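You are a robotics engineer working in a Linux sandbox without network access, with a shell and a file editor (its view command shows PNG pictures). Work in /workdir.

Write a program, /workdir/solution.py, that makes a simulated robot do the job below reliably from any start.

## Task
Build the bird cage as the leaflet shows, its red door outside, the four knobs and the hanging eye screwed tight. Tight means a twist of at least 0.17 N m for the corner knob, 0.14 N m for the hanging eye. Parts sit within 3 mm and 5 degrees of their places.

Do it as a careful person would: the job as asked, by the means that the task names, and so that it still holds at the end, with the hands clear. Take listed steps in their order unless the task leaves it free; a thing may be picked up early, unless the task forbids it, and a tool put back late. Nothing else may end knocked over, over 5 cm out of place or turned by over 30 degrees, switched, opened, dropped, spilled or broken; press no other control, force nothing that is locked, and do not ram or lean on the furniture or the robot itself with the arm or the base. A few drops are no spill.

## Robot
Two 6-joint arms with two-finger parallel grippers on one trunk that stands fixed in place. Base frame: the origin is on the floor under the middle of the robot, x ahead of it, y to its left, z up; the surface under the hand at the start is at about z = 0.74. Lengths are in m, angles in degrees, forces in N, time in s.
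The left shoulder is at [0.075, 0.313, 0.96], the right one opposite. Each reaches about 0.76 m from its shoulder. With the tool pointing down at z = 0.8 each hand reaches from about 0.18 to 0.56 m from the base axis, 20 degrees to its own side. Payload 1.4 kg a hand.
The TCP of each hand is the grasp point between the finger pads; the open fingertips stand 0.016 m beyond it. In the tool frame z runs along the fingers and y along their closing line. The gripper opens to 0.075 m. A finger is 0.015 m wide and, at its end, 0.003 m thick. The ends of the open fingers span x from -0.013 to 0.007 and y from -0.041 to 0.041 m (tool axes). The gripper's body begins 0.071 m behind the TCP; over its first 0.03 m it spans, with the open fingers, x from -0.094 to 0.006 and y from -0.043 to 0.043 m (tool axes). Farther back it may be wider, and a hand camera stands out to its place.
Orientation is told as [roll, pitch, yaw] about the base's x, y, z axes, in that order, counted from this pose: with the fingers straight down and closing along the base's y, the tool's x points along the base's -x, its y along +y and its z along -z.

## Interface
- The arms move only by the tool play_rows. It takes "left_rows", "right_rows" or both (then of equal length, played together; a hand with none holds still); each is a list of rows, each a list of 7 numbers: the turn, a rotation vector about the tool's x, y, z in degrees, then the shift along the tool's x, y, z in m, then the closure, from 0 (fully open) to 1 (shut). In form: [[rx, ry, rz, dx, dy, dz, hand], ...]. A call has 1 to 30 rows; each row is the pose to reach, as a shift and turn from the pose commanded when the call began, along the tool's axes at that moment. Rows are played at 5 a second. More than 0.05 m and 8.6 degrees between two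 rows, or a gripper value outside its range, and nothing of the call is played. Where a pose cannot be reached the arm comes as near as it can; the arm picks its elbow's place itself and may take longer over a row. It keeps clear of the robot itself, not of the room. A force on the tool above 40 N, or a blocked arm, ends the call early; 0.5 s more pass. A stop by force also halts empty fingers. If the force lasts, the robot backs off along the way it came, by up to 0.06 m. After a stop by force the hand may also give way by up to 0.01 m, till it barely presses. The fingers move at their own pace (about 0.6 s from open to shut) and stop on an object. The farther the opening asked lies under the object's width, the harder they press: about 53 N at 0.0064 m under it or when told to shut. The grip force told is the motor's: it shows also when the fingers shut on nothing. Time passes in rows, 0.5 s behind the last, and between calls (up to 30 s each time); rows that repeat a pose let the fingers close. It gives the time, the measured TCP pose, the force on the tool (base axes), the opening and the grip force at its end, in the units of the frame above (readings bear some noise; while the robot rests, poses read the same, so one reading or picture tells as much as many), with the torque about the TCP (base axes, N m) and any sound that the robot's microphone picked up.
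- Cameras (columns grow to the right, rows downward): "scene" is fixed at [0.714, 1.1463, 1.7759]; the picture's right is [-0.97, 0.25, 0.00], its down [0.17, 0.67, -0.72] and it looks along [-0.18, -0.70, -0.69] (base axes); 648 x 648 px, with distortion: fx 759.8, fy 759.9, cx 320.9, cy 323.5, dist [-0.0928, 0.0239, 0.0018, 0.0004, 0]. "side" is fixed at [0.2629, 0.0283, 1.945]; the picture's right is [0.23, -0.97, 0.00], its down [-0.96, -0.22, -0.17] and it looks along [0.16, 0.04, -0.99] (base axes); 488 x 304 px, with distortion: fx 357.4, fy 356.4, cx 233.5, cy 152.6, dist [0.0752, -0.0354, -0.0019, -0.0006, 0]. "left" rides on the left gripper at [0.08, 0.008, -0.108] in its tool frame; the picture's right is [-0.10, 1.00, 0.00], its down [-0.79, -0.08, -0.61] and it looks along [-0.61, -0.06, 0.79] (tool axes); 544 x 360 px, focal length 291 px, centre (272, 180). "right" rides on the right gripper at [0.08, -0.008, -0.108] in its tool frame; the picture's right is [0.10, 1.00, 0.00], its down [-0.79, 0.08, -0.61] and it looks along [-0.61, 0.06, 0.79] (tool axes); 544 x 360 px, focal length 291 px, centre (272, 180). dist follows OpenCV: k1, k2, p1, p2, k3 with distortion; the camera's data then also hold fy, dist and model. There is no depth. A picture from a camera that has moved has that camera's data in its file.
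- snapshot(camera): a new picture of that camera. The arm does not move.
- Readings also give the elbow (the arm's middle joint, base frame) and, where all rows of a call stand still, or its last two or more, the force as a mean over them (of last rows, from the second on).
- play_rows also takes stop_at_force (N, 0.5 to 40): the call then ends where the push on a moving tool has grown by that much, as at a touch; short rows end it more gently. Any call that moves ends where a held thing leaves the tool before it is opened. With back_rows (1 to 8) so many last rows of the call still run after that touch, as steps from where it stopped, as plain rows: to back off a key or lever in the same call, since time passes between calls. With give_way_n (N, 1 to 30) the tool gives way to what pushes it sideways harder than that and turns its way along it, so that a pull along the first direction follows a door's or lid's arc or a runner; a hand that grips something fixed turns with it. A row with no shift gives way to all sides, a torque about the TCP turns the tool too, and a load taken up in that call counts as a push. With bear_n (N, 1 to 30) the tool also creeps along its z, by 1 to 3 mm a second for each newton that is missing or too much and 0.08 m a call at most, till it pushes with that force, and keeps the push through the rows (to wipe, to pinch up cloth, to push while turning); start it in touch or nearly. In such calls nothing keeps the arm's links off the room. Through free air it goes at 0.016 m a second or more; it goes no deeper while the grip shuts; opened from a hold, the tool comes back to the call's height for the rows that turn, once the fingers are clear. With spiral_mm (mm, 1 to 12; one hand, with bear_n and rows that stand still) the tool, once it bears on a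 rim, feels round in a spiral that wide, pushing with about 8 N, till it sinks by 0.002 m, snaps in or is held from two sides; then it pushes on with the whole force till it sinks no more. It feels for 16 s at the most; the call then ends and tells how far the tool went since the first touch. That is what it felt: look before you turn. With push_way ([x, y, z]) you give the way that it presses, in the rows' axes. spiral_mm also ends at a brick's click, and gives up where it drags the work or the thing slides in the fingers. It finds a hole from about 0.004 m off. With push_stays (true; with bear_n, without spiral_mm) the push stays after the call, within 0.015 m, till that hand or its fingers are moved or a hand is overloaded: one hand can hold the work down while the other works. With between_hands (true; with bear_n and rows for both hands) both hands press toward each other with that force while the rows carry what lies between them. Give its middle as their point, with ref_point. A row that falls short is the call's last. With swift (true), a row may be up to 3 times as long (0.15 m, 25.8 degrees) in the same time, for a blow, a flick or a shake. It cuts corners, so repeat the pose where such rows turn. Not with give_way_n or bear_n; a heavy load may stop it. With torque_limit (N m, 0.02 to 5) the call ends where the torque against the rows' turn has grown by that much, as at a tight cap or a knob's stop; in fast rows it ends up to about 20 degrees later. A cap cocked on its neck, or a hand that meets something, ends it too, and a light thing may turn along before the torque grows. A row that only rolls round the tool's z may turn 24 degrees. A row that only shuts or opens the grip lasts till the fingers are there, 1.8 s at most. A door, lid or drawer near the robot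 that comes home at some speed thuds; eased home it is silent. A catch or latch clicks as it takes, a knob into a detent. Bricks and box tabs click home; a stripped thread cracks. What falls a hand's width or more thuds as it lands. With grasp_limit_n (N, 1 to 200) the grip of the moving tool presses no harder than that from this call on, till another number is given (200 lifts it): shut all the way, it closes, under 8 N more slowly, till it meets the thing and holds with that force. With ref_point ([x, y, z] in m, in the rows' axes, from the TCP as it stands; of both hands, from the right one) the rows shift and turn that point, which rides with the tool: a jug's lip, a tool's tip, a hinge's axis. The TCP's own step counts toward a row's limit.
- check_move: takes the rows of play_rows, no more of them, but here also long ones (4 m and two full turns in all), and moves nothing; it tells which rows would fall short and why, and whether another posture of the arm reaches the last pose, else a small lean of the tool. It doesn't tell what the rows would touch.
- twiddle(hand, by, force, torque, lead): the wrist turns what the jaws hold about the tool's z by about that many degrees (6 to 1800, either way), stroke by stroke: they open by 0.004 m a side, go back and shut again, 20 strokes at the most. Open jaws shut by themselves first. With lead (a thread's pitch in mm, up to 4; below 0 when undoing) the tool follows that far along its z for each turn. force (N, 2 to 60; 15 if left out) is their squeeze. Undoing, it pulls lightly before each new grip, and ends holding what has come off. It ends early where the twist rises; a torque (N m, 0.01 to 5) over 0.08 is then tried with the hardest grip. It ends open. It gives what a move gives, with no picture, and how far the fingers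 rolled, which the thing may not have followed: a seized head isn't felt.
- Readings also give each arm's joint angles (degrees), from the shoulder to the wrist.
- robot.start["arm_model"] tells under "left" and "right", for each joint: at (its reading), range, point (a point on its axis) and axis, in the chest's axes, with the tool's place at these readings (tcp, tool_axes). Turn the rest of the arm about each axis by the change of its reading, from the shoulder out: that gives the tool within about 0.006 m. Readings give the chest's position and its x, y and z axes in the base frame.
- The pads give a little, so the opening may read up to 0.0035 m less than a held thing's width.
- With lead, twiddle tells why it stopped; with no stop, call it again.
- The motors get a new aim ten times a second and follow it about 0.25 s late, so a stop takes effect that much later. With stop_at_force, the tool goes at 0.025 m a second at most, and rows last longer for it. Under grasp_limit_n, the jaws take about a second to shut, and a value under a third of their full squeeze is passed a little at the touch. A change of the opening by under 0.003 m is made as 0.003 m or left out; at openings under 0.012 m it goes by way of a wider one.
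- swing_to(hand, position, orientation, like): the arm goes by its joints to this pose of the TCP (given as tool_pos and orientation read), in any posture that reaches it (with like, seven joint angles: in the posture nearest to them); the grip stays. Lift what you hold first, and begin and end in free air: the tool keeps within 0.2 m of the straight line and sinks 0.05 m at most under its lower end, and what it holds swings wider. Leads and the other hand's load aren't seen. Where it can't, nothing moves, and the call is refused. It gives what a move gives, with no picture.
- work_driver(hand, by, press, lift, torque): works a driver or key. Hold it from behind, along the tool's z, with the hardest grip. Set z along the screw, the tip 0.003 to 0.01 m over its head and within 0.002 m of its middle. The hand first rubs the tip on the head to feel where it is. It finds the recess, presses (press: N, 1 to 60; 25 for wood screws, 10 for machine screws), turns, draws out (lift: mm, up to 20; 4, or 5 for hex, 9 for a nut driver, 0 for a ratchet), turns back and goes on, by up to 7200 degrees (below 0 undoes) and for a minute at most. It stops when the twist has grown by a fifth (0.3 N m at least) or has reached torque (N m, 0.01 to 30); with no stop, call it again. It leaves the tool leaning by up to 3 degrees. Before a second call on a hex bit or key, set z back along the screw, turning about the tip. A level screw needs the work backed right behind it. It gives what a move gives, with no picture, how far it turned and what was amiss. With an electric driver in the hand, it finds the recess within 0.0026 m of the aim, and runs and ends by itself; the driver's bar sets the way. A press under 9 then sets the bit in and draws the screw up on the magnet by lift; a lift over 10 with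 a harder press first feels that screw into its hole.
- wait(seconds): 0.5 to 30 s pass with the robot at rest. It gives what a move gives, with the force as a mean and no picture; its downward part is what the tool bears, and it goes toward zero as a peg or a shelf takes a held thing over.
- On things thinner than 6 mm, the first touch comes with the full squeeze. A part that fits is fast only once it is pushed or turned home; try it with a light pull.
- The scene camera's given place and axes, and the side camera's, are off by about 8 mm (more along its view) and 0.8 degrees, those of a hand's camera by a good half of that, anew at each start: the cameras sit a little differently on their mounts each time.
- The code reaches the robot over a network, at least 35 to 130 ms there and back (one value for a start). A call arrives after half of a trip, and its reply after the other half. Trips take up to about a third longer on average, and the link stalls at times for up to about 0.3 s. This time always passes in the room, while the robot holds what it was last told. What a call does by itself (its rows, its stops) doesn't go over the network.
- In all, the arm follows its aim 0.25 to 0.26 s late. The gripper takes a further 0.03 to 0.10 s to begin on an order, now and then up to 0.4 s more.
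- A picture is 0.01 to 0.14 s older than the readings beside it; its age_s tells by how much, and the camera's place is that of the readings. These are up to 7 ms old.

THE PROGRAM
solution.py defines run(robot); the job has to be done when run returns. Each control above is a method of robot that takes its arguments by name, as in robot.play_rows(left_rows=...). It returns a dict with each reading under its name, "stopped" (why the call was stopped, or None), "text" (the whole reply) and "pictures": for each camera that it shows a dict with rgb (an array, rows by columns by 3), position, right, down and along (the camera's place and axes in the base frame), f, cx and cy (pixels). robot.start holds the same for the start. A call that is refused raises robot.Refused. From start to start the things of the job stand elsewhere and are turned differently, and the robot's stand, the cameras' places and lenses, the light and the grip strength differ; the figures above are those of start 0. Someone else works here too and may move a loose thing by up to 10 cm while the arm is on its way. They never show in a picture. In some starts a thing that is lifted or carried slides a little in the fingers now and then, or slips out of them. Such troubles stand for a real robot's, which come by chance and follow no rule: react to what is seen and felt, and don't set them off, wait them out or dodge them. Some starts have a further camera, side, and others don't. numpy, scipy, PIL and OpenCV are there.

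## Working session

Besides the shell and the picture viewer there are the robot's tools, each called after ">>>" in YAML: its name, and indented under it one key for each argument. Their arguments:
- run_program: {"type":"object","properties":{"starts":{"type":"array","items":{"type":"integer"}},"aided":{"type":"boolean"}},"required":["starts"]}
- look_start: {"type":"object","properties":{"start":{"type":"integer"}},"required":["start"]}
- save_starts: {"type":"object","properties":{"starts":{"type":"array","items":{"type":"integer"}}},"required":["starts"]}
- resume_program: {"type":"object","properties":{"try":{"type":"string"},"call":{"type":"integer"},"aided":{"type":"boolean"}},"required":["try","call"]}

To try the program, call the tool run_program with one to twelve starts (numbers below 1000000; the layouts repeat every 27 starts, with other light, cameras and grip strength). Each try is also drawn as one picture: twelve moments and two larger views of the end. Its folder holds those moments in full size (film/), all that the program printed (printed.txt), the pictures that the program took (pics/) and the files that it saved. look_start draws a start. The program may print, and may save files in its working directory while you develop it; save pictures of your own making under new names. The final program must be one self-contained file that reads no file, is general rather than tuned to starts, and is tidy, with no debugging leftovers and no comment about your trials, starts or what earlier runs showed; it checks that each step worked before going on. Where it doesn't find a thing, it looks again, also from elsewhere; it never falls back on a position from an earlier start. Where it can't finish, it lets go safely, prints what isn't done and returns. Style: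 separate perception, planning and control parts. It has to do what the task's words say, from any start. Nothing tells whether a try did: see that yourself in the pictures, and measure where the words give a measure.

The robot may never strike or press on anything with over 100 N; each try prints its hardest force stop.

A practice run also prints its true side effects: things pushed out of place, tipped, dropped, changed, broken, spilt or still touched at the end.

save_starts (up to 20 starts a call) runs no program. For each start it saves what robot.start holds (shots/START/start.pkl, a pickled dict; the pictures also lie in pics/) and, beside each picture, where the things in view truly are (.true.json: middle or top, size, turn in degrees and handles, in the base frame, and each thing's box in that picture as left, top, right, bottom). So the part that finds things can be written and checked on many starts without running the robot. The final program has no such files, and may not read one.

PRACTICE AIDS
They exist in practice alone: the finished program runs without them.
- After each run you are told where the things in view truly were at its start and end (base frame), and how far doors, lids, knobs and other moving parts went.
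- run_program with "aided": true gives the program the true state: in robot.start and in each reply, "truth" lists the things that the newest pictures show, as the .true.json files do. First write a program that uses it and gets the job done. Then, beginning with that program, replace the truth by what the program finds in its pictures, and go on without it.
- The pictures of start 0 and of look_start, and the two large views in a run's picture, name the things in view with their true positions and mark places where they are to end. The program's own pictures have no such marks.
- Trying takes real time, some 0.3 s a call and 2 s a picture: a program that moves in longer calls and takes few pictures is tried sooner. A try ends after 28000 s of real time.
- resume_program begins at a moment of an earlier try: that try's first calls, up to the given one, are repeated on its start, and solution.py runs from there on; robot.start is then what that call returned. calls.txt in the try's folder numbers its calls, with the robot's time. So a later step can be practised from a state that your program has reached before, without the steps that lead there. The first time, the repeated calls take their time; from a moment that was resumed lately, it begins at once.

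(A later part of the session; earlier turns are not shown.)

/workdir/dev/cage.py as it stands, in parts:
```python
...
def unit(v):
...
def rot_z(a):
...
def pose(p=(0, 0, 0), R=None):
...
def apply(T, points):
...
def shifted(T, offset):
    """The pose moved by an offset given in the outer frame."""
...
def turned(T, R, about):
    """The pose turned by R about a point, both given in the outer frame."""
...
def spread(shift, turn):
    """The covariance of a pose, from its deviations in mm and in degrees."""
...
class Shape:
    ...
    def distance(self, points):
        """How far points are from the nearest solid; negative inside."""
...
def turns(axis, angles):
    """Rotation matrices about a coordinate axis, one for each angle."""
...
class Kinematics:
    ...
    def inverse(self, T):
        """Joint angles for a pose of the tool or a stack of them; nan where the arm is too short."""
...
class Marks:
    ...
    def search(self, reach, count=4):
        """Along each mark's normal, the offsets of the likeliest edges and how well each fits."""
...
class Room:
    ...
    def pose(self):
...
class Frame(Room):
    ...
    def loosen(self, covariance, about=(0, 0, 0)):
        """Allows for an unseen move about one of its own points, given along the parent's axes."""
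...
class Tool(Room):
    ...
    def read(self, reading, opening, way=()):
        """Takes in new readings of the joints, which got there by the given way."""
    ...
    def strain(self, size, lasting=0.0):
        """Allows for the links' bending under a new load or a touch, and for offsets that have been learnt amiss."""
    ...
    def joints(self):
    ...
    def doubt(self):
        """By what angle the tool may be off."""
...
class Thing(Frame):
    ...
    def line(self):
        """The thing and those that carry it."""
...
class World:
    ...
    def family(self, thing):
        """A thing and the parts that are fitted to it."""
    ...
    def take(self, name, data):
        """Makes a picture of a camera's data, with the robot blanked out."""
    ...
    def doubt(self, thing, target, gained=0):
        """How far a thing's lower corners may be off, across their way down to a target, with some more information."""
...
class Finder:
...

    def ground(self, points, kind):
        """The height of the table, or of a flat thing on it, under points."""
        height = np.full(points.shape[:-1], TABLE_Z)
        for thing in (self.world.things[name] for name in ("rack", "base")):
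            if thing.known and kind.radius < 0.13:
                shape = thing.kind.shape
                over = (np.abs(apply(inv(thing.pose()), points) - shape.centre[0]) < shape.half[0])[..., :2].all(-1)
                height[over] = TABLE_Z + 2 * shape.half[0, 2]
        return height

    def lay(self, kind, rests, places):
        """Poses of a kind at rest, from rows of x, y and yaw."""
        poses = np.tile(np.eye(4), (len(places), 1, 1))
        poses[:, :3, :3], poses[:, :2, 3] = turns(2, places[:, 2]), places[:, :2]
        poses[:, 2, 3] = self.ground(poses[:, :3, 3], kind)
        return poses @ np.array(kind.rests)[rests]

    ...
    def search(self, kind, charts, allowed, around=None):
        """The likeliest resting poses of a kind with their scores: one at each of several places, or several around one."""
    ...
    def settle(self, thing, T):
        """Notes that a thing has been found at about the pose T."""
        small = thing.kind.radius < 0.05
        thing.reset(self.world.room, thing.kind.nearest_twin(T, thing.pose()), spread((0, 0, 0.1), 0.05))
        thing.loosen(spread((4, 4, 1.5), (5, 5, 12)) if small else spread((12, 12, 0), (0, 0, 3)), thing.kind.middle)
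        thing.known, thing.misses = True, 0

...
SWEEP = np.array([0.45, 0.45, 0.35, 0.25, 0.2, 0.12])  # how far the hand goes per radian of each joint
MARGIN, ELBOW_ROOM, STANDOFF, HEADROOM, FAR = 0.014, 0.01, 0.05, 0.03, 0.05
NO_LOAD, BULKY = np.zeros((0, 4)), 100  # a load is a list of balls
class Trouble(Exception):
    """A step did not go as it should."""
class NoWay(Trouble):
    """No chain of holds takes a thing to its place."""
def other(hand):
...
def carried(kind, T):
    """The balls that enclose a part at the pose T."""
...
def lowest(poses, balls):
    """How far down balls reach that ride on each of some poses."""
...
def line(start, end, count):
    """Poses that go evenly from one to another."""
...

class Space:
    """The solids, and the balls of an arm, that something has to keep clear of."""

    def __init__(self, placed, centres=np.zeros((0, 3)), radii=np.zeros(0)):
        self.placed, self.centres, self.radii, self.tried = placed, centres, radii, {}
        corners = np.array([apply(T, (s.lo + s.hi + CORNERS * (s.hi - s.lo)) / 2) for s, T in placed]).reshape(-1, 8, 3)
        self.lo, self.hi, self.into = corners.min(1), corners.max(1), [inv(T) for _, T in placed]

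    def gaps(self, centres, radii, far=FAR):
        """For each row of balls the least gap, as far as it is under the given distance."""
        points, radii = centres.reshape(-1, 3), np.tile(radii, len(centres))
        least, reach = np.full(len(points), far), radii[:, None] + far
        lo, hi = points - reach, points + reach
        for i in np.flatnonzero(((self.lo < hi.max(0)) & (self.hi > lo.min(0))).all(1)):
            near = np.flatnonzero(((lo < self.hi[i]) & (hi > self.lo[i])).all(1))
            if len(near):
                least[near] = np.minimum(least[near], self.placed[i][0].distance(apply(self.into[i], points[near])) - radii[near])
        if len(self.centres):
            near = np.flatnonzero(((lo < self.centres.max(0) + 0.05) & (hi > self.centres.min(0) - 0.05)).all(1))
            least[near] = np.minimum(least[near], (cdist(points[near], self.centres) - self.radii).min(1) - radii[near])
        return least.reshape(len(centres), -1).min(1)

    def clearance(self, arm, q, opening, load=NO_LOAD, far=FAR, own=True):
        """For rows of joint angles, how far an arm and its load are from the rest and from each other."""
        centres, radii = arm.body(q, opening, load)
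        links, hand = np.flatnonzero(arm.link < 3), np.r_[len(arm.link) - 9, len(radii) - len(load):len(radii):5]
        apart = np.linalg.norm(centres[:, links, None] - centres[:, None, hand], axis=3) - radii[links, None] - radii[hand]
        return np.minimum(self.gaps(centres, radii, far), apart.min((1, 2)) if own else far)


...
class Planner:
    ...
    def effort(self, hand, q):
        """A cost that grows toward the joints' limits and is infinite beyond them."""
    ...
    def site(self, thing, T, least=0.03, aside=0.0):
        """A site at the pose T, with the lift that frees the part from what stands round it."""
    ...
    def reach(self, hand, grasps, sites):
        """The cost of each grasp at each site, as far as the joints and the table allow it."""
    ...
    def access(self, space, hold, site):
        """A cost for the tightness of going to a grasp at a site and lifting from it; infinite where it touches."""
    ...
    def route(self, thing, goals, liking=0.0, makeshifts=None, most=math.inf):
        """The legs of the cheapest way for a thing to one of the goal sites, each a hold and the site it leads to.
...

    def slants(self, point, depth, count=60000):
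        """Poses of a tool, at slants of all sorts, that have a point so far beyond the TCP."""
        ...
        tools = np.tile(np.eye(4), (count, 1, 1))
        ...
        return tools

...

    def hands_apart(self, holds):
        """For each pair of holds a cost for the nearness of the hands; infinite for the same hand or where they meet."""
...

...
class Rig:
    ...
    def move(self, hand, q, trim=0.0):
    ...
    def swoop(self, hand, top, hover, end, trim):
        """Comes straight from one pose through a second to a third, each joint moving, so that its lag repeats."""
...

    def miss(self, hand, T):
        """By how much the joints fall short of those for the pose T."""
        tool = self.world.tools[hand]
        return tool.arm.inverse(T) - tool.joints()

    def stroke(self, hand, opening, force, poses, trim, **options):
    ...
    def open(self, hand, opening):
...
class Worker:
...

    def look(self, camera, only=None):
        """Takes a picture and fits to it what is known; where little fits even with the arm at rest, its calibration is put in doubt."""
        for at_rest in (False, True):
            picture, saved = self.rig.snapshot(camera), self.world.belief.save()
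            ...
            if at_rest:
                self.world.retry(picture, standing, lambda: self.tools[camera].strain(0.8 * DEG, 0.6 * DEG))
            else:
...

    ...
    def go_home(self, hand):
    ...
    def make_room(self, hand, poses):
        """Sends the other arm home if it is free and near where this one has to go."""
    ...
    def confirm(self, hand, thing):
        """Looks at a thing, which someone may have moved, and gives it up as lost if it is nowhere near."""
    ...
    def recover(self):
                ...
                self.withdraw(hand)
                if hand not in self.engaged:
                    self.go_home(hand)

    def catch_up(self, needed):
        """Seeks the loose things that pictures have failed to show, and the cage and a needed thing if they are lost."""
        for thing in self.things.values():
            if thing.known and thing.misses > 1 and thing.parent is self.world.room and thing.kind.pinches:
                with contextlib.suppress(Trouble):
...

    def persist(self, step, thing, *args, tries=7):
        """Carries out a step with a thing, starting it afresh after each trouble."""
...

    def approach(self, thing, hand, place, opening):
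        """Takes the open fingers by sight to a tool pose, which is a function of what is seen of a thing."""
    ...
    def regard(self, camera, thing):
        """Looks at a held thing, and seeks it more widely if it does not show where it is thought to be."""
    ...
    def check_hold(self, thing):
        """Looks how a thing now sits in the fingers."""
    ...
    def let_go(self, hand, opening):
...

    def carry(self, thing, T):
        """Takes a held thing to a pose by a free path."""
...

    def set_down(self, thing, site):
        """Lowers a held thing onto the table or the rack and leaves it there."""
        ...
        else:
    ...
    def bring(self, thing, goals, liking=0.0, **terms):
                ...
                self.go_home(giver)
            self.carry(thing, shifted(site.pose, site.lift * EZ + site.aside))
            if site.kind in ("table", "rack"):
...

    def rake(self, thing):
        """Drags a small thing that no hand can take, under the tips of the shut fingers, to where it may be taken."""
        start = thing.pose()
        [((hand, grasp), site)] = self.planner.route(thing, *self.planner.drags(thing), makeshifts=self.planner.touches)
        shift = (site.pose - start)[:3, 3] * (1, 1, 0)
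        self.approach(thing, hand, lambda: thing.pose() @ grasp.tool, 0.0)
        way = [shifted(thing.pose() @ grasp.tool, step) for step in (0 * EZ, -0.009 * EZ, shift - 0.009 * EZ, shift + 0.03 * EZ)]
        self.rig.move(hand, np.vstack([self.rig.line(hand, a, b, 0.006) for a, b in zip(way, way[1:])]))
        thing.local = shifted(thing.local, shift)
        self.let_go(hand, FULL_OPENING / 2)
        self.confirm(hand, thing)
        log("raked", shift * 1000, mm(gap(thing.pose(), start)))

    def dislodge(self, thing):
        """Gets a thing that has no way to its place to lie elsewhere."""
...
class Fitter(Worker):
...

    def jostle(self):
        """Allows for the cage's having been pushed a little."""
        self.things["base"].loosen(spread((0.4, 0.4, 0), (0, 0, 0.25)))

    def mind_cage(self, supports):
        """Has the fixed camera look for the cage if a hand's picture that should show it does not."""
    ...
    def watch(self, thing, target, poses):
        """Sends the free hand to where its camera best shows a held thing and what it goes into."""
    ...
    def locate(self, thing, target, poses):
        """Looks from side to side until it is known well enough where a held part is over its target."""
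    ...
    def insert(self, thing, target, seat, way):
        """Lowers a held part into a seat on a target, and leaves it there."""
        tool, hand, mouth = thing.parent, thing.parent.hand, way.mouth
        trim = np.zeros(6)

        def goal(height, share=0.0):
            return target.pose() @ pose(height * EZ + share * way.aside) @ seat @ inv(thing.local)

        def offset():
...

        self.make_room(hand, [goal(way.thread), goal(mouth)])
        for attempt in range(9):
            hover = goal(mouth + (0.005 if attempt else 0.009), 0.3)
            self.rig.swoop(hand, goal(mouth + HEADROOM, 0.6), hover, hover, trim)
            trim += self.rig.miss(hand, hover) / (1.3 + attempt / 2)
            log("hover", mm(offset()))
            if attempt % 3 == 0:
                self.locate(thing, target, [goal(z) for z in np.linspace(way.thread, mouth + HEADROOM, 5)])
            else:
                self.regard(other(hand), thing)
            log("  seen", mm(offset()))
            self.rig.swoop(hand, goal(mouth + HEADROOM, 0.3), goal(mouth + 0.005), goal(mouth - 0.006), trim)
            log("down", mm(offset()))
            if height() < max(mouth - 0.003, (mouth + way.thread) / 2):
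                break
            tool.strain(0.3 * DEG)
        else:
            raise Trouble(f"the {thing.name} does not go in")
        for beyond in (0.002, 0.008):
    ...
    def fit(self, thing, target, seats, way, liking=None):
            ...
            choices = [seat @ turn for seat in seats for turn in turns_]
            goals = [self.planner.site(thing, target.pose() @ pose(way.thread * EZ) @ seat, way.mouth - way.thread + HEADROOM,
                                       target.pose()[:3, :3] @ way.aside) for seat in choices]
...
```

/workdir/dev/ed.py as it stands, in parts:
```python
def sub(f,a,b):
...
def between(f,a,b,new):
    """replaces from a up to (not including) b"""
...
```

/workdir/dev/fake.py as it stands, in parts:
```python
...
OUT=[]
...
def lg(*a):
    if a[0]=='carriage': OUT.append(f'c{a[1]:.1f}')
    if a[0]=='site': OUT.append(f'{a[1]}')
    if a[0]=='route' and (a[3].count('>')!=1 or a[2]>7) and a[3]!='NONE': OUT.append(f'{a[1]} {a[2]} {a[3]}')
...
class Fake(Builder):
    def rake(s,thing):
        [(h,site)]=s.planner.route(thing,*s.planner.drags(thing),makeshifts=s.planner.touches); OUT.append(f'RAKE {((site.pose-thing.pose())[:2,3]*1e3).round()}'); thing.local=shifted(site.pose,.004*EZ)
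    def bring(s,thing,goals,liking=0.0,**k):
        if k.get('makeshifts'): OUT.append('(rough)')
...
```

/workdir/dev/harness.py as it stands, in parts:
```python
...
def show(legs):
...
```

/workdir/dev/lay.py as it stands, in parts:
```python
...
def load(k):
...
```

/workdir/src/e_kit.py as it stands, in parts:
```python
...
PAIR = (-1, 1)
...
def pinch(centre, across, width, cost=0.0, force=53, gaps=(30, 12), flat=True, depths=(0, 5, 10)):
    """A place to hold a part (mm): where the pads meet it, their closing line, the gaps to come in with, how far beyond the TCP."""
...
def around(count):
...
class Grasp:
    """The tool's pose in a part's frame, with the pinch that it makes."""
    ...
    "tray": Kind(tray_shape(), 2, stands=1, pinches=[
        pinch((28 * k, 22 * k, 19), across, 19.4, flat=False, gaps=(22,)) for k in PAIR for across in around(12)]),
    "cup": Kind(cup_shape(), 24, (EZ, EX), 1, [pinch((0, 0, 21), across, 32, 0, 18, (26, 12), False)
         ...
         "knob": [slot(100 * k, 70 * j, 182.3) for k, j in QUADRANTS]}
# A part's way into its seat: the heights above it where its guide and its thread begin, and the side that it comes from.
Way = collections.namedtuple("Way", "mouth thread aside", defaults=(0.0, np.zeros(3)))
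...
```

```bash
cd /workdir/dev; ./L 040_start85 200 | sed -n '55,92p' | cut -c1-170;  for r in /workdir/runs/0{38,39,40}*; do grep -A5 "route tray [0-9.]* .*p45" $r/log.txt | grep -v "  see" | grep "route\|at \[\|hold" | cut -d' ' -f2- | tr '\n' ' '; echo; done | grep . | cut -c1-300
```

```text
[134] route tray 1.3 l[28,22,19]p45>seat
[142] at [-0.2 0.5 -0.1 | -0.1 -0.0 0.2] -1.5
[144]     left 0.45 ERR [ 0.8 -3.5  0.5] tilt e2.4 t2 yaw e-2.3 t-2 true [-270.6 -240.7   30. ]
[144] hold [-0.4 -0.1 -0.5 | 0.6 -0.0 0.0]
[145] STOPPED stopped in row 7 (left hand): the held thing left the tool; the commanded pose is now the measured one
[145] TROUBLE the left arm was stopped: stopped in row 7 (left hand): the held thing left the tool; the commanded pose is now the measured one
[147] MOVED tray [ 342. -125.  753.] -82.0 0 from estimate 9000
[163]    score tray 31.5 [ 337. -125.  753.] 0
[163] found tray [ 337.37 -124.73  753.  ] [ 361.51 -119.98  804.91] 0
[163] route tray 1.5 l[-28,-22,19]p45>seat
[170] at [-0.6 -0.2 -0.8 | 0.2 0.3 0.3] -2.5
[172]     left 0.4 ERR [ 2.1 -3.6  0.7] tilt e1.8 t2 yaw e5.6 t6 true [-238.2 -200.8   31. ]
[172] hold [1.0 0.2 -1.1 | 1.4 -0.6 0.3]
[175]     left 0.43 ERR [1.9 1.  0.8] tilt e1.4 t2 yaw e0.9 t1 true [ -4.    0.1 222. ]
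[175] hold [-0.3 -0.3 0.1 | -1.0 0.4 -0.4]
[175] CHECKPOINT over 523s 709r 108c 303M 206m
[176] STOPPED stopped in row 14 (left hand): the held thing left the tool; the commanded pose is now the measured one
[176] TROUBLE the left arm was stopped: stopped in row 14 (left hand): the held thing left the tool; the commanded pose is now the measured one
[177] MOVED tray [563.  94. 776.] 2.0 0 from estimate 9000
[190]    score tray 30.0 [566.  87. 768.] 0
[190] found tray [566.12  86.52 767.9 ] [567.28  92.05 836.24] 0
[190] CHECKPOINT tray 564s 743r 114c 303M 206m
[190] carriage 4.0084938861422525 0.03075505767907713
[215] base [-0.4 -10.3 -0.0 | 0.0 -0.0 2.1] ERR [-0. -0.  0.] tilt e0.0 t0 yaw e-0.0 t0 true [ 0.  0. 98.]
[215] CHECKPOINT base 615s 772r 116c 303M 206m
[215] route tray 0.8 l[28,22,19]p45>seat
[216] MOVED base [404.  -7. 838.] -108.0 0 from estimate 6
[216] MOVED tray [397. -12. 776.] 73.0 0 from estimate 24
[219] MOVED tray [399. -14. 776.] 72.0 0 from estimate 21
[222] MOVED tray [397. -25. 776.] 73.0 0 from estimate 14
[222] at [-1.2 -0.4 -0.9 | 0.1 -0.2 -0.1] -3.3
[223] STOPPED stopped in row 16 (left hand): the held thing left the tool; the commanded pose is now the measured one
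[223] TROUBLE the left arm was stopped: stopped in row 16 (left hand): the held thing left the tool; the commanded pose is now the measured one
[225] MOVED tray [376.  -2. 776.] 87.0 0 from estimate 9000
[236] ANCHOR right [-2.16 -0.65 -1.02  0.87 -1.91 -1.58]
[244]    score tray 12.5 [400.  -9. 768.] 0
[244] found tray [399.59  -9.38 768.02] [407.11 -31.01 879.63] 0
[244] CHECKPOINT tray 692s 813r 125c 303M 215m
route tray 0.7 r[-28,-22,19]p45>seat at [1.2 1.2 -0.5 | 0.2 0.1 -0.0] -1.4 
route tray 1.4 l[-28,-22,19]p45>seat at [0.9 -0.3 0.2 | 0.3 -0.0 0.0] -1.5 
route tray 1.5 l[28,22,19]p45>seat at [-0.5 -2.8 -1.1 | 0.4 0.0 -0.1] -2.3 
route tray 1.3 l[28,22,19]p45>seat at [0.2 -0.7 0.1 | 0.1 -0.0 0.0] -2.4 
route tray 0.9 r[-28,-22,19]p45>seat at [-0.2 0.3 0.3 | -0.0 0.2 -0.0] -2.5 
route tray 1.1 r[-28,-22,19]p45>table at [1.5 1.4 -0.8 | -0.1 0.2 0.1] -1.4 route tray 1.4 r[28,22,19]p45>seat at [-1.1 -1.5 0.2 | 0.0 -0.2 -0.1] -2.2 
route tray 1.0 r[-28,-22,19]p45>table 
route tray 1.9 l[-28,-22,19]p45>seat at [-2.4 -0.0 0.2 | 0.1 0.1 -0.2] -1.6 
route tray 1.3 l[28,22,19]p45>seat at [-0.2 0.5 -0.1 | -0.1 -0.0 0.2] -1.5 route tray 1.5 l[-28,-22,19]p45>seat at [-0.6 -0.2 -0.8 | 0.2 0.3 0.3] -2.5 route tray 0.8 l[28,22,19]p45>seat 
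```

```bash
cd /workdir/runs; python3 - <<'E'
import glob,re
for f in sorted(glob.glob('0[34][0-9]*/log.txt')):
    if f[:3]<'033': continue
    last=[]; o=[]; n=0
    for l in open(f):
        if l.startswith('    see'): continue
        m=re.search(r'\] route (\w+ ?\d?) ',l)
        if m and 'NONE' not in l: cur=l.split('route')[1].strip()[:60]
        if '] at [' in l: n+=1
        if 'TROUBLE' in l and ('left the tool' in l or 'slipped' in l): o.append(cur+' <'+' '.join(x.split(']')[1].split()[0] for x in last[-4:-1] if ']' in x and x.split(']')[1].split())+'>')
        last.append(l)
    print(f.split('/')[0],n,end='; ') if not o else print('\n',f.split('/')[0],n,o)
E
```

```text
033_start27 0; 033_start28 0; 033_start29 0; 033_start30 0; 033_start31 0; 033_start32 0; 033_start33 0; 033_start34 0; 033_start35 0; 034_start27 0; 034_start28 0; 034_start35 0; 034_start36 0; 034_start37 0; 034_start38 0; 034_start39 0; 034_start40 0; 034_start41 0; 034_start42 0; 034_start43 0; 034_start44 0; 035_start27 4; 035_start28 4; 035_start29 5; 035_start30 4; 036_start27 24; 
 036_start28 18 ['doorway 6.9 l[0,0,104]p90>air r[0,0,144]p45>seat <retry retry at>']
036_start29 33; 036_start30 24; 037_start45 0; 037_start46 0; 037_start47 0; 037_start48 0; 037_start49 0; 037_start50 0; 037_start51 0; 037_start52 0; 038_start45 26; 038_start46 27; 038_start47 30; 038_start48 33; 038_start49 3; 039_start50 0; 039_start51 0; 039_start52 0; 039_start53 0; 039_start58 0; 039_start59 0; 039_start60 0; 039_start61 0; 039_start62 0; 039_start63 0; 
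 040_start54 19 ['doorway 7.4 l[0,0,104]p60>air r[0,0,144]p45>seat <left right seen>']
040_start56 29; 
 040_start65 28 ['knob 1 8.3 l[3,3,21]p54>table <route route at>']
040_start68 21; 040_start69 20; 040_start71 27; 040_start74 32; 040_start78 19; 040_start79 27; 040_start80 32; 
 040_start85 12 ['tray 1.3 l[28,22,19]p45>seat <at left hold>', 'tray 1.5 l[-28,-22,19]p45>seat <left hold CHECKPOINT>', 'tray 0.8 l[28,22,19]p45>seat <MOVED MOVED at>']
040_start88 29; 
```

```bash
cd /workdir/dev; cat ed.py; python - <<'E'
from ed import *
# pushes instead of raking
between('h_plan','    def slants(self','    def hands_apart(self','''    def low_poses(self, points, scatter, opening, count=240000):
        """Poses of a tool, at slants of all sorts, that an arm can reach with its fingers low round some points."""
        pitch, yaw, roll = self.rng.uniform(-1, 1, (3, count)) * ((1.25,), (math.pi,), (math.pi,))
        arm, R = self.world.tools["left"].arm, turns(2, yaw) @ turns(1, pitch) @ TOOL_DOWN @ turns(2, roll)
        R = R[np.abs(R[:, 2, 1]) < 0.4]
        tools = np.tile(np.eye(4), (len(R), 1, 1))
        tools[:, :3, :3], tools[:, :3, 3] = R, points.mean(0) - 0.006 * R[:, :, 2] + self.rng.uniform(-1, 1, (len(R), 3)) * (scatter, scatter, 0)
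        for balls, floor in ((arm.fingers(opening), points[:, 2].min()), (arm.balls[arm.link == 6], TABLE_Z)):
            tools[:, 2, 3] += np.maximum(floor + 0.003 - lowest(tools, balls), 0)
        tools = tools[tools[:, 2, 3] < points[:, 2].max() + 0.008]
        return tools[np.isfinite([self.effort(hand, tool.arm.inverse(tools)) for hand, tool in self.world.tools.items()]).any(0)][:6000]

    def rough_grasps(self, thing):
        """Grasps that take a thing as it lies, wherever the pads meet it at two places that face each other."""
        kind, arm, found = thing.kind, self.world.tools["left"].arm, []
        for tool in inv(thing.pose()) @ self.low_poses(apply(thing.pose(), kind.points), kind.radius / 2, min(2 * kind.radius + 0.01, FULL_OPENING)):
            points = apply(inv(tool), kind.points)
            x, y, z = points.T
            swept = (x < 0.006) & (x > 0.88 * z - 0.0175) & (z < 0.014)
            bitten = swept & (z < 0.010)
            if bitten.mean() > 0.15 and np.ptp(y[swept]) - 0.002 < np.ptp(y[bitten]) < FULL_OPENING - 0.009:
                width, middle, slope = np.ptp(y[bitten]), (y[bitten].max() + y[bitten].min()) / 2, abs(thing.pose()[2] @ tool[:, 1])
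                spots = [points[bitten & (k * (y - middle) > width / 2 - MM) & (k * kind.normals @ tool[:3, 1] > 0.85)] for k in PAIR]
                skew_ = cdist(*(spot[:, ::2] for spot in spots)).min(initial=1) / width
                tool = tool @ pose(middle * EY)
                hold = pinch(apply(tool, 0.006 * EZ) / MM, tool[:3, 1], width / MM, force=30, flat=None)
                grasp = Grasp(tool, hold, width + 0.018, 4 * slope + 60 * abs(x.mean()) + 20 * width + 2 * (1 - bitten.mean()))
                fingers = arm.fingers(grasp.opening)
                if skew_ < 0.25 and (kind.shape.distance(apply(tool, fingers[:, :3])) > fingers[:, 3] + 0.002).all():
                    found.append(grasp)
        return found or kind.grasps

    def shoves(self, thing):
        """Pushes that the shut fingers can give a thing: the tool's first pose, its shift, and the pose that the thing slides to."""
        kind, fingers, table = thing.kind, self.world.tools["left"].arm.fingers(0.0), self.world.things["table"]
        points, space = apply(thing.pose(), kind.points[::3]), self.space([thing, table])
        for tool in self.low_poses(points, kind.radius + 0.015, 0.0):
            balls = apply(tool, fingers[:, :3])
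            gaps = cdist(balls, points) - fingers[:, 3:]
            i, j = np.unravel_index(gaps.argmin(), gaps.shape)
            toward = unit(points[j] - balls[i])
            for angle, length in self.rng.uniform((-0.5, 0.02), (0.5, 0.065), (3, 2)) if 0.003 < gaps[i, j] < 0.008 and toward[2] > -0.85 else ():
                way = rot_z(angle) @ unit(toward * (1, 1, 0))
                end = slid(kind, thing.pose(), points[j], length * way)
                if (space.gaps(carried(kind, end)[None, :, :3], kind.balls[:, 3])[0] > 0
                        and (np.abs(apply(inv(table.pose()) @ end, kind.middle)) < table.kind.shape.hi - 0.05)[:2].all()):
                    yield tool, (length + gaps[i, j] / (toward @ way)) * way, end

    def shove(self, thing):
        """The hold, the shift and the thing's last pose for the push that leaves it easiest to take."""
        options, space, start = list(itertools.islice(self.shoves(thing), 700)), self.space([thing]), thing.pose()
        sites, grasps = [Site(end, 0.03, "table") for _, _, end in options], thing.kind.grasps[::len(thing.kind.grasps) // 400 or 1]
        odds = sum(np.exp(-self.reach(hand, grasps, sites)).sum(0) for hand in HANDS) if sites else []
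        spans = [math.hypot(x - 0.06, abs(y) - 0.3) for x, y, _ in (apply(site.pose, thing.kind.middle) for site in sites)]
        for i in np.argsort(50 * np.maximum(spans, 0.45) - np.log1p(odds)):
            tool, shift, end = options[i]
            grasp, stops = Grasp(inv(start) @ tool, pinch(thing.kind.middle / MM, EY, 0), 0.0, 0.0), [
                Site(shifted(start, share * shift), 0.03, "table") for share in (0, 0.5, 1)]
            for hold in (Hold(hand, grasp) for hand in HANDS):
                if self.reach(hold.hand, [grasp], stops).max() < 3 and all(self.access(space, hold, stop) < math.inf for stop in stops):
                    log("shove", len(options), round(odds[i], 1), round(spans[i], 3), show([(hold, stops[0])]), shift * 1000, mm(gap(end, start)))
                    return hold, shift, end
        raise NoWay(f"no hand gets behind the {thing.name}")

''')
sub('h_plan','''class Space:''','''def slid(kind, T, point, shift):
    """The pose that a part on the table slides to from T when one of its points is taken along by a shift."""
    for step in [shift / 6] * 6:
        x, y, _ = point - apply(T, kind.middle)
        T = shifted(turned(T, rot_z((x * step[1] - y * step[0]) / (x * x + y * y + 0.3 * kind.radius ** 2)), point), step)
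        point = point + step
    return T


class Space:''')
between('j_job','    def rake(self','    def dislodge(self','''    def rake(self, thing):
        """Slides a small thing that no hand can take, with the shut fingers, to where it may be taken."""
        (hand, grasp), shift, end = self.planner.shove(thing)
        start = thing.pose()  # dev
        self.approach(thing, hand, lambda: thing.pose() @ grasp.tool, 0.0)
        way = [shifted(thing.pose() @ grasp.tool, step) for step in (0 * EZ, shift, 0.9 * shift + 0.03 * EZ)]
        self.rig.move(hand, np.vstack([self.rig.line(hand, a, b, 0.006) for a, b in zip(way, way[1:])]))
        thing.local = end
        self.let_go(hand, FULL_OPENING / 2)
        self.confirm(hand, thing)
        log("raked", mm(gap(end, start)), mm(gap(thing.pose(), start)))

''')
sub('j_job','def persist(self, step, thing, *args, tries=7)','def persist(self, step, thing, *args, tries=10)')
# the cage may have been pushed
sub('k_fit','''    def jostle(self):
        """Allows for the cage's having been pushed a little."""
        self.things["base"].loosen(spread((0.4, 0.4, 0), (0, 0, 0.25)))

''','')
sub('j_job','''    def look(self, camera, only=None):
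        """Takes a picture and fits to it what is known; where little fits even with the arm at rest, its calibration is put in doubt."""
''','''    def jostle(self, size=0.4):
        """Allows for the cage's having been pushed by about so many millimetres."""
        self.things["base"].loosen(spread((size, size, 0), (0, 0, 0.6 * size)))

    def look(self, camera, only=None):
        """Takes a picture and fits to it what is known; where little fits even with the arm at rest, arm and cage are put in doubt."""
''')
sub('j_job','lambda: self.tools[camera].strain(0.8 * DEG, 0.6 * DEG))','lambda: (self.tools[camera].strain(0.8 * DEG, 0.6 * DEG), self.jostle(6)))')
sub('j_job','''                if hand not in self.engaged:
                    self.go_home(hand)

''','''                if hand not in self.engaged:
                    self.go_home(hand)
        if self.things["base"].known:
            self.jostle(4)
            self.look("scene", self.world.family(self.things["base"]))

''')
between('j_job','    def carry(self','    def set_down(','''    def carry(self, thing, site):
        """Takes a held thing over a site by a free path, and checks that the way down is free as it then sits in the fingers."""
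        tool, top = thing.parent, shifted(site.pose, site.lift * EZ + site.aside)
        self.go(tool.hand, tool.arm.inverse(top @ inv(thing.local)))
        self.check_hold(thing)
        q = tool.arm.inverse(line(shifted(site.pose, site.lift * EZ), site.pose, 5) @ inv(thing.local))
        if not self.planner.space([thing]).clearance(tool.arm, q, tool.opening).min() > -0.003:
            raise Trouble(f"the {thing.name} has turned in the fingers")

''')
sub('j_job','self.carry(thing, shifted(site.pose, site.lift * EZ + site.aside))','self.carry(thing, site)')
# tray
sub('e_kit','flat=False, gaps=(22,)) for k in PAIR for across in around(12)]),','flat=False, gaps=(22,), depths=(0, 4, 7))\n        for k in PAIR for across in around(12)]),')
between('g_find','    def ground(','    def lay(','''    def ground(self, points, kind):
        """The height of the table, of the rack or of the base under points; long things lie on the base's rails."""
        height = np.full(points.shape[:-1], TABLE_Z)
        for name, top in (("rack", 0.008), ("base", 0.0234 if kind.radius > 0.06 else 0.015)):
            thing = self.world.things[name]
            if thing.known and kind.radius < 0.13:
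                shape = thing.kind.shape
                height[(np.abs(apply(inv(thing.pose()), points) - shape.centre[0]) < shape.half[0])[..., :2].all(-1)] += top
        return height

''')
sub('g_find','''        thing.loosen(spread((4, 4, 1.5), (5, 5, 12)) if small else spread((12, 12, 0), (0, 0, 3)), thing.kind.middle)
''','''        raised = self.ground(T[None, :3, 3], thing.kind)[0] > TABLE_Z
        thing.loosen(spread((4, 4, 1.5), (5, 5, 12)) if small else spread((12, 12, 3 * raised), (2 * raised, 2 * raised, 3)), thing.kind.middle)
''')
E
grep -n "WAYS = " -A4 ../src/e_kit.py | head -3
```

```text
def sub(f,a,b):
    f='/workdir/src/'+f.replace('.py','')+'.py'; s=open(f).read(); assert s.count(a)==1,(f,a,s.count(a)); open(f,'w').write(s.replace(a,b))
def between(f,a,b,new):
    """replaces from a up to (not including) b"""
    f='/workdir/src/'+f.replace('.py','')+'.py'; s=open(f).read(); assert s.count(a)==1,(f,a,s.count(a)); i=s.index(a); j=s.index(b,i+len(a)) if b else len(s); open(f,'w').write(s[:i]+new+s[j:])
251:WAYS = {"tray": Way(0.0084), "cup": Way(0.0071), "perch": Way(0.022), "post": Way(0.181), "short": Way(0.152), "long": Way(0.152),
252-        "doorway": Way(0.152), "door": Way(0.0498, aside=-0.015 * EY), "roof": Way(0.021), "knob": Way(0.0137, 0.0065),
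253-        "eye": Way(0.010, 0.006)}
```

```bash
cd /workdir/runs; for r in 040_start71 038_start48 040_start56 040_start78; do awk '/route tray.*seat/{f=1} /CHECKPOINT tray/{if(f&&g)exit} /hover/{if(f)g=1} f' $r/log.txt | grep "route\|hover\|down\|seen\|hold\|MOVED" | cut -d' ' -f2- | tr '\n' ';' | cut -c1-1100; echo; echo; done
```

```text
route tray 0.9 r[-28,-22,19]p45>seat;hold [-0.3 -0.2 -0.5 | 0.0 -0.1 0.5];hold [-0.2 -0.1 0.1 | 0.1 -0.4 -0.2];hover [-5.1 5.8 12.2 | 1.3 0.8 0.1];  seen [-6.0 7.4 11.8 | 1.9 1.4 0.3];down [0.7 -0.2 8.7 | -0.3 0.0 -0.4];  seen [0.4 -0.1 9.4 | -0.1 0.5 -0.6];hover [-0.6 2.9 10.3 | 0.5 0.7 -0.0];  seen [-0.2 3.5 10.3 | 0.5 0.7 0.2];down [0.6 -4.2 9.0 | -0.9 -0.4 -0.5];  seen [0.4 -4.9 9.4 | -1.1 -0.5 -0.5];hover [-0.5 1.8 11.8 | 0.2 0.0 -0.2];  seen [0.2 2.0 12.0 | 0.1 -0.0 -0.0];down [2.4 -1.1 7.9 | -0.3 -0.4 -0.1];  seen [2.5 -1.3 8.4 | -0.2 -0.4 0.1];hover [-1.2 -1.2 14.1 | -0.1 0.1 -0.1];  seen [-0.8 -0.7 13.7 | -0.0 0.1 -0.1];down [-0.8 -0.1 3.2 | 0.1 0.0 -0.1];  seen [-0.2 -0.1 3.1 | 0.3 0.1 -0.1];  seen [0.0 -0.6 2.4 | -0.1 -0.0 -0.3];


route tray 0.6 r[-28,-22,19]p30>seat;MOVED base [393.  15. 838.] -108.0 0 from estimate 4;hold [-0.1 0.4 -0.5 | 0.2 -0.6 -0.6];hold [-0.2 -0.2 0.7 | 0.6 -0.3 -0.0];hover [5.0 -2.7 13.4 | -0.4 -1.0 0.1];  seen [4.8 -4.1 10.9 | -0.4 -1.0 0.6];down [-1.8 2.0 8.1 | 0.4 0.2 -0.3];  seen [1.3 -0.2 5.7 | 0.4 -0.4 0.1];hover [0.0 0.2 13.8 | -0.2 0.1 -0.1];  seen [-0.2 0.8 13.9 | -0.2 0.0 -0.2];down [-1.2 1.8 8.1 | 0.4 -0.0 -0.2];  seen [1.4 -0.9 7.7 | -1.3 -1.1 0.2];hover [1.2 -0.1 11.8 | 0.2 -0.5 -0.2];  seen [2.7 -1.7 10.2 | 0.1 -0.9 -0.2];down [-3.0 3.6 9.3 | 0.6 0.7 -0.3];  seen [-1.7 4.3 8.8 | 1.2 -0.1 -0.6];hover [0.3 -0.8 13.5 | -0.6 0.0 0.0];  seen [1.1 -1.6 12.8 | -0.8 -0.1 0.2];down [-0.5 0.1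 2.6 | 0.1 0.1 0.1];  seen [0.4 -0.7 2.5 | -0.5 0.5 0.3];  seen [-0.4 0.2 1.1 | 0.0 0.2 -0.1];


route tray 0.7 r[28,22,19]p30>seat;MOVED base [392.  -8. 838.] -111.0 0 from estimate 4;hold [-0.3 0.1 -0.8 | -0.1 0.1 0.1];hold [0.5 -0.5 -0.0 | -0.7 -1.2 -1.6];hover [5.0 -3.6 13.3 | -0.9 -1.0 0.2];  seen [5.4 -3.8 13.0 | 0.0 -0.9 0.4];down [-0.1 -0.7 3.1 | -0.1 -0.1 -0.0];  seen [0.2 -0.5 2.5 | 0.2 -0.3 0.1];  seen [-0.8 0.0 1.2 | 0.6 -0.1 0.1];


route tray 1.4 r[28,22,19]p45>seat;MOVED base [400.   5. 838.] -109.0 0 from estimate 10;hold [0.5 0.3 -0.9 | 0.9 -0.0 0.6];hold [-0.1 -0.1 1.0 | -0.8 -0.4 -0.1];hover [6.4 -3.1 12.3 | -0.5 -1.4 -0.1];  seen [7.7 -3.9 11.6 | -0.6 -1.0 0.1];down [-0.9 -0.1 2.2 | 0.1 0.2 0.0];  seen [-0.8 -0.0 2.8 | 0.5 -0.2 -0.1];  seen [-1.1 -0.2 1.5 | -0.1 0.2 0.0];
```

```bash
cd /workdir/dev; python - <<'E'
from ed import *
between('k_fit','''        self.make_room(hand, [goal(way.thread), goal(mouth)])''','''            log("down", mm(offset()))''','''        self.make_room(hand, [goal(way.thread), goal(mouth)])
        poses = [goal(z) for z in np.linspace(way.thread, mouth + way.headroom, 5)]
        self.watch(thing, target, poses)
        self.mind_cage(self.regard(other(hand), thing))
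        log("top", mm(offset()), trim / DEG)
        for attempt in range(9):
            above = mouth + 0.04 * thing.kind.radius + (0.0045 if attempt else 0.008)
            probe[:] = rot_z(2.4 * attempt) @ EX * 0.0007 * math.sqrt(max(attempt - 1, 0))
            self.rig.swoop(hand, goal(mouth + HEADROOM, 0.6), goal(above, 0.3), goal(above, 0.3), trim)
            trim += self.rig.miss(hand, goal(above, 0.3), 0.005) / (1.3 + attempt / 2)
            log("hover", mm(offset()))
            if attempt % 3 == 0:
                self.locate(thing, target, poses)
            else:
                self.regard(other(hand), thing)
            log("  seen", mm(offset()))
            self.rig.swoop(hand, goal(mouth + HEADROOM, 0.3), goal(mouth + 0.005), goal(mouth - 0.006), trim)
''')
sub('k_fit','''        """Lowers a held part into a seat on a target, and leaves it there."""
        tool, hand, mouth = thing.parent, thing.parent.hand, way.mouth
        trim = np.zeros(6)
''','''        """Lowers a held part into a seat on a target, probing round the seat if it does not go in at once, and leaves it there."""
        tool, hand, mouth = thing.parent, thing.parent.hand, way.mouth
        trim, probe = 0.8 * self.rig.sag(hand), np.zeros(3)
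''')
sub('k_fit','pose(height * EZ + share * way.aside) @ seat','pose(height * EZ + share * way.aside + probe) @ seat')
sub('k_fit','way.mouth - way.thread + HEADROOM,','way.mouth - way.thread + way.headroom,')
sub('i_ctrl','''    def miss(self, hand, T):
        """By how much the joints fall short of those for the pose T."""
        tool = self.world.tools[hand]
        return tool.arm.inverse(T) - tool.joints()
''','''    def miss(self, hand, T, most=0.01):
        """By how much the joints fall short of those for the pose T, as far as that amounts to a given distance."""
        tool = self.world.tools[hand]
        return (tool.arm.inverse(T) - tool.joints()) * most / max(most, np.linalg.norm(gap(T, tool.pose())[:3]))

    def sag(self, hand):
        """By how much more than their friction accounts for the joints trail their aims."""
        return self.aim[hand] - self.world.tools[hand].reading - FRICTION_LAG * self.heading[hand]
''')
between('e_kit','''# A part's way into its seat''','TWISTS,','''# A part's way into its seat: the heights above it where its guide and its thread begin, the side that it comes from, and how far
# over its guide it is clear of the cage.
HEADROOM = 0.03
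Way = collections.namedtuple("Way", "mouth thread aside headroom", defaults=(0.0, np.zeros(3), HEADROOM))
WAYS = {"tray": Way(0.0084), "cup": Way(0.0071), "perch": Way(0.022), "post": Way(0.181), "door": Way(0.0498, aside=-0.015 * EY),
        "roof": Way(0.021), "knob": Way(0.0137, 0.0065), "eye": Way(0.010, 0.006),
        **dict.fromkeys(("short", "long", "doorway"), Way(0.152, headroom=0.045))}
''')
sub('h_plan','MARGIN, ELBOW_ROOM, STANDOFF, HEADROOM, FAR = 0.014, 0.01, 0.05, 0.03, 0.05','MARGIN, ELBOW_ROOM, STANDOFF, FAR = 0.014, 0.01, 0.05, 0.05')
s=open('fake.py').read()
a=s.index("        [(h,site)]=s.planner.route(thing,*s.planner.drags"); b=s.index("    def bring")
s=s[:a]+"        h,shift,end=s.planner.shove(thing); thing.local=end\n"+s[b:]
s=s.replace("    if a[0]=='site'","    if a[0]=='shove': OUT.append('SHOVE '+' '.join(map(str,a[1:])))\n    if a[0]=='site'")
open('fake.py','w').write(s)
E
python -c "import env"; (time python fake.py 24 15 25 14) > /tmp/f1.txt 2>&1 & (python fake.py 4 7 26 11 > /tmp/f2.txt 2>&1); wait; cat /tmp/f1.txt /tmp/f2.txt | cut -c1-900
```

```text
24 43s l90 r140 l140 r130 l90 | [ 0.4  -0.01];k1 13.2 rp74>air lp11>T;c4.5;Bl[-10   7  15]p45 r[-10  -7  15]p60 up35;doorway 7.2 lp38>air rp45;(rough);SHOVE 401 0.0 0.689 lp51>T [-24.72  52.25   0.  ] [-20.9 39.9 0.0 | -0.0 0.0 -30.0];(rough);SHOVE 327 0.0 0.704 lp47>T [ 2.01 46.52  0.  ] [-1.4 23.1 0.0 | 0.0 -0.0 -23.6];(rough);SHOVE 156 0.0 0.712 lp48>T [ 25.32 -24.73   0.  ] [23.4 -7.7 0.0 | -0.0 -0.0 26.0];(rough);FAIL door;k3 48.7 lp49>T lp12>T rp0>T rp15
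15 115s l90 r150 r140 l140 l90 | [0.4 0. ];(rough);k1 8.6 lp44>T;(rough);k2 7.7 rp42>T;k3 14.4 lp94>air rp35>T;c1.2;Bl[10  7 15]p45 r[-10  -7  15]p45 up35;doorway 7.9 lp63>air rp45;(rough);SHOVE 192 0.2 0.679 lp43>T [-26.55  58.7    0.  ] [-40.9 45.1 0.0 | 0.0 0.0 -56.8];(rough);door 11.9 lp52>T;door 7.2 lp91>air rp15;(rough);k4 7.9 lp29>T;eye 14.1 rp88>air lp30
25 29s r130 r140 l110 l140 r90 | [0.4 0. ];(rough);k1 8.5 lp44>T;k3 6.9 rp49>T rp4>T;(rough);c1.4;Bl[10 -7 15]p45 r[-10   7  15]p45 up35;doorway 7.7 lp59>air rp45;(rough);SHOVE 541 0.5 0.672 lp44>T [-40.89  48.23   0.  ] [-47.1 26.1 0.0 | 0.0 -0.0 -58.2];(rough);door 9.1 lp49>T;door 6.8 lp96>air rp15
14 95s l110 r140 r150 l140 l90 | [0.4  0.02];(rough);k3 8.5 lp45>T;c0.9;Bl[10  7 15]p30 r[-10  -7  15]p60 up35;doorway 7.7 lp88>air rp45;(rough);door 9.7 lp52>T;door 8.1 lp92>air rp30;(rough);k2 8.1 lp48>T;(rough);k2 8.1 lp0>T;eye 12.2 rp58>air lp90

real	4m42.224s
user	4m36.219s
sys	0m3.532s
4 42s r130 r140 l100 l140 r90 | [0.4 0. ];c4.0;Bl[10 -7 15]p60 r[-10  -7  11]p60 up35;doorway 8.0 lp95>air rp60;(rough);door 9.3 lp42>T;door 7.0 lp94>air rp15;eye 12.8 rp89>air lp90
7 36s l110 r130 r140 l150 l90 | [0.4 0. ];k2 7.4 rp21>T;(rough);k4 9.7 lp15>T;c0.8;Bl[-10   7  15]p45 r[10 -7 15]p30 up35;doorway 7.5 lp101>air rp60;(rough);door 9.4 lp45>T;door 7.5 lp74>air rp15
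26 46s l90 r140 r130 l140 r90 | [ 0.4  -0.01];(rough);k3 7.6 lp39>T;c2.0;Bl[-10   7  15]p60 r[10 -7 15]p45 up55;doorway 7.4 lp35>air rp45;(rough);SHOVE 700 1.8 0.579 lp53>T [-46.56 -51.19   0.  ] [-33.5 -35.0 0.0 | 0.0 -0.0 -16.1];(rough);door 8.4 lp36>T;door 8.1 lp88>air rp30;eye 12.4 rp55>air lp45
11 109s l90 r140 r150 l140 l90 | [0.41 0.  ];(rough);k1 9.0 lp44>T;(rough);k3 7.5 rp53>T;(rough);(rough);eye 12.4 rp63>air lp26>T;c1.9;Bl[10  7 15]p45 r[-10  -7  15]p60 up35;(rough);k4 8.5 lp44>T;short 2 10.1 lp80>air rp60;doorway 8.6 lp91>air rp60;door 6.7 lp86>air rp15;(rough);k4 8.5 lp13>T
```

```bash
cd /workdir/dev; cat > t.py <<'E'
from lay import *
for k in (24,15):
    w=load(k); d=w.things['door']; P=w.planner; P.surveyed=True
    for t in w.things.values():
        if t.kind.pinches and t is not d: t.known=t.stands=False
    t0=time.time(); opts=list(P.shoves(d)); print(len(opts),time.time()-t0); start=d.pose(); space=P.space([d])
    hd=lambda T:round(math.degrees(math.atan2(T[1,2],T[0,2])))
    sites=[Site(e,.03,'table') for _,_,e in opts]
    odds=sum(np.exp(-P.reach(h,d.kind.grasps,sites)).sum(0) for h in HANDS)
    spans=np.array([math.hypot(x-.06,abs(y)-.3) for x,y,_ in (apply(s.pose,d.kind.middle) for s in sites)])
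    n=0
    for r,i in enumerate(np.argsort(50*spans-np.log1p(odds))):
        tool,shift,end=opts[i]; g=Grasp(inv(start)@tool,pinch(d.kind.middle/MM,EY,0),0.,0.); stops=[Site(shifted(start,s*shift),.03,'table') for s in (0,.5,1)]
        re=P.reach('left',[g],stops)[0]; ac=np.array([P.access(space,Hold('left',g),s) for s in stops]); ok=re.max()<3 and ac.max()<9
        if r<8 or ok and n<6:
            n+=ok; print(r,'odds %.1f span %.3f'%(odds[i],spans[i]),hd(start),'->',hd(end),(shift*1e3).round()[:2],'tcp',((tool[:3,3]-d.middle())*1e3).round(),'pitch',round(math.degrees(math.acos(-tool[2,2]))),re,ac)
E
python t.py
```

```text
303 0.5367233753204346
0 odds 9.7 span 0.646 111 -> 159 [-58.  18.] tcp [ 4.  6. 28.] pitch 59 [1.45 0.98 0.81] [inf inf inf]
1 odds 11.7 span 0.687 111 -> 173 [ -7. -61.] tcp [-22.  27.  29.] pitch 59 [1.14 1.07 1.04] [inf inf inf]
2 odds 3.2 span 0.666 111 -> 145 [-35.  35.] tcp [ 4.  6. 28.] pitch 59 [1.45 1.1  0.95] [inf inf inf]
3 odds 11.1 span 0.692 111 -> 173 [ 11. -65.] tcp [-34.  30.  23.] pitch 57 [0.95 0.97 1.  ] [inf inf inf]
4 odds 1.7 span 0.676 111 -> 134 [-22.  32.] tcp [ 4.  6. 28.] pitch 59 [1.45 1.2  1.07] [inf inf inf]
5 odds 4.5 span 0.693 111 -> 151 [  1. -45.] tcp [-38.  29.  13.] pitch 48 [1.98 1.59 1.4 ] [ inf 0.96 0.96]
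6 odds 5.4 span 0.696 111 -> 157 [ 11. -51.] tcp [-43.  23.  26.] pitch 57 [0.93 0.97 1.02] [inf inf inf]
7 odds 6.7 span 0.701 111 -> 162 [ 13. -60.] tcp [-16.  40.  19.] pitch 55 [1.69 2.07  inf] [inf inf inf]
41 odds 0.9 span 0.689 111 -> 126 [ -4. -35.] tcp [-19.  42.  13.] pitch 49 [2.11 1.63 1.4 ] [0.93 0.93 1.39]
64 odds 1.2 span 0.698 111 -> 133 [  6. -41.] tcp [-31.  36.  13.] pitch 47 [1.69 1.68 1.73] [1.15 0.96 0.96]
113 odds 0.5 span 0.703 111 -> 115 [ 23. -19.] tcp [-42.  26.  13.] pitch 48 [1.12 1.35 1.97] [1.17 1.17 1.16]
120 odds 0.0 span 0.697 111 -> 87 [25. 18.] tcp [-52.   7.  13.] pitch 48 [0.99 1.2  1.78] [0.93 0.93 0.93]
126 odds 0.9 span 0.710 111 -> 131 [ 25. -35.] tcp [-42.  26.  13.] pitch 48 [1.12 1.35 2.04] [1.17 1.16 1.16]
147 odds 0.2 span 0.706 111 -> 112 [21. 14.] tcp [-38. -21.  13.] pitch 48 [1.12 1.41 2.42] [1.01 1.   1.  ]
198 0.44112181663513184
0 odds 1.2 span 0.677 60 -> 25 [-28.  33.] tcp [-31. -13.  19.] pitch 54 [1.12 1.02 0.95] [inf inf inf]
1 odds 0.0 span 0.683 60 -> 38 [-22.  20.] tcp [-31. -13.  19.] pitch 54 [1.12 1.02 0.96] [inf inf inf]
2 odds 0.0 span 0.693 60 -> 101 [  4. -39.] tcp [-44.   6.  13.] pitch 46 [1.51 1.39 1.32] [1.   0.99 0.99]
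3 odds 0.0 span 0.693 60 -> 38 [-18.  27.] tcp [-13. -16.  24.] pitch 56 [2.3  1.76 1.5 ] [inf inf inf]
4 odds 0.0 span 0.693 60 -> 30 [-15.  33.] tcp [-44. -29.  13.] pitch 50 [1.05 1.02 1.  ] [inf inf inf]
5 odds 0.0 span 0.694 60 -> 30 [-8. 29.] tcp [-31. -13.  19.] pitch 54 [1.12 1.12 1.13] [inf inf inf]
6 odds 0.0 span 0.695 60 -> 108 [ 10. -44.] tcp [-44.   6.  13.] pitch 46 [1.51 1.48 1.51] [1.   0.99 0.99]
7 odds 0.5 span 0.705 60 -> 123 [ 39. -53.] tcp [-49.  -6.  13.] pitch 46 [1.18 1.8   inf] [inf inf inf]
19 odds 0.0 span 0.703 60 -> 86 [ 10. -25.] tcp [-44.   6.  13.] pitch 46 [1.51 1.6  1.75] [1.   0.99 0.99]
45 odds 0.0 span 0.711 60 -> 78 [ 21. -15.] tcp [-50.  -5.  13.] pitch 49 [1.06 1.2  1.48] [0.95 0.95 0.94]
```

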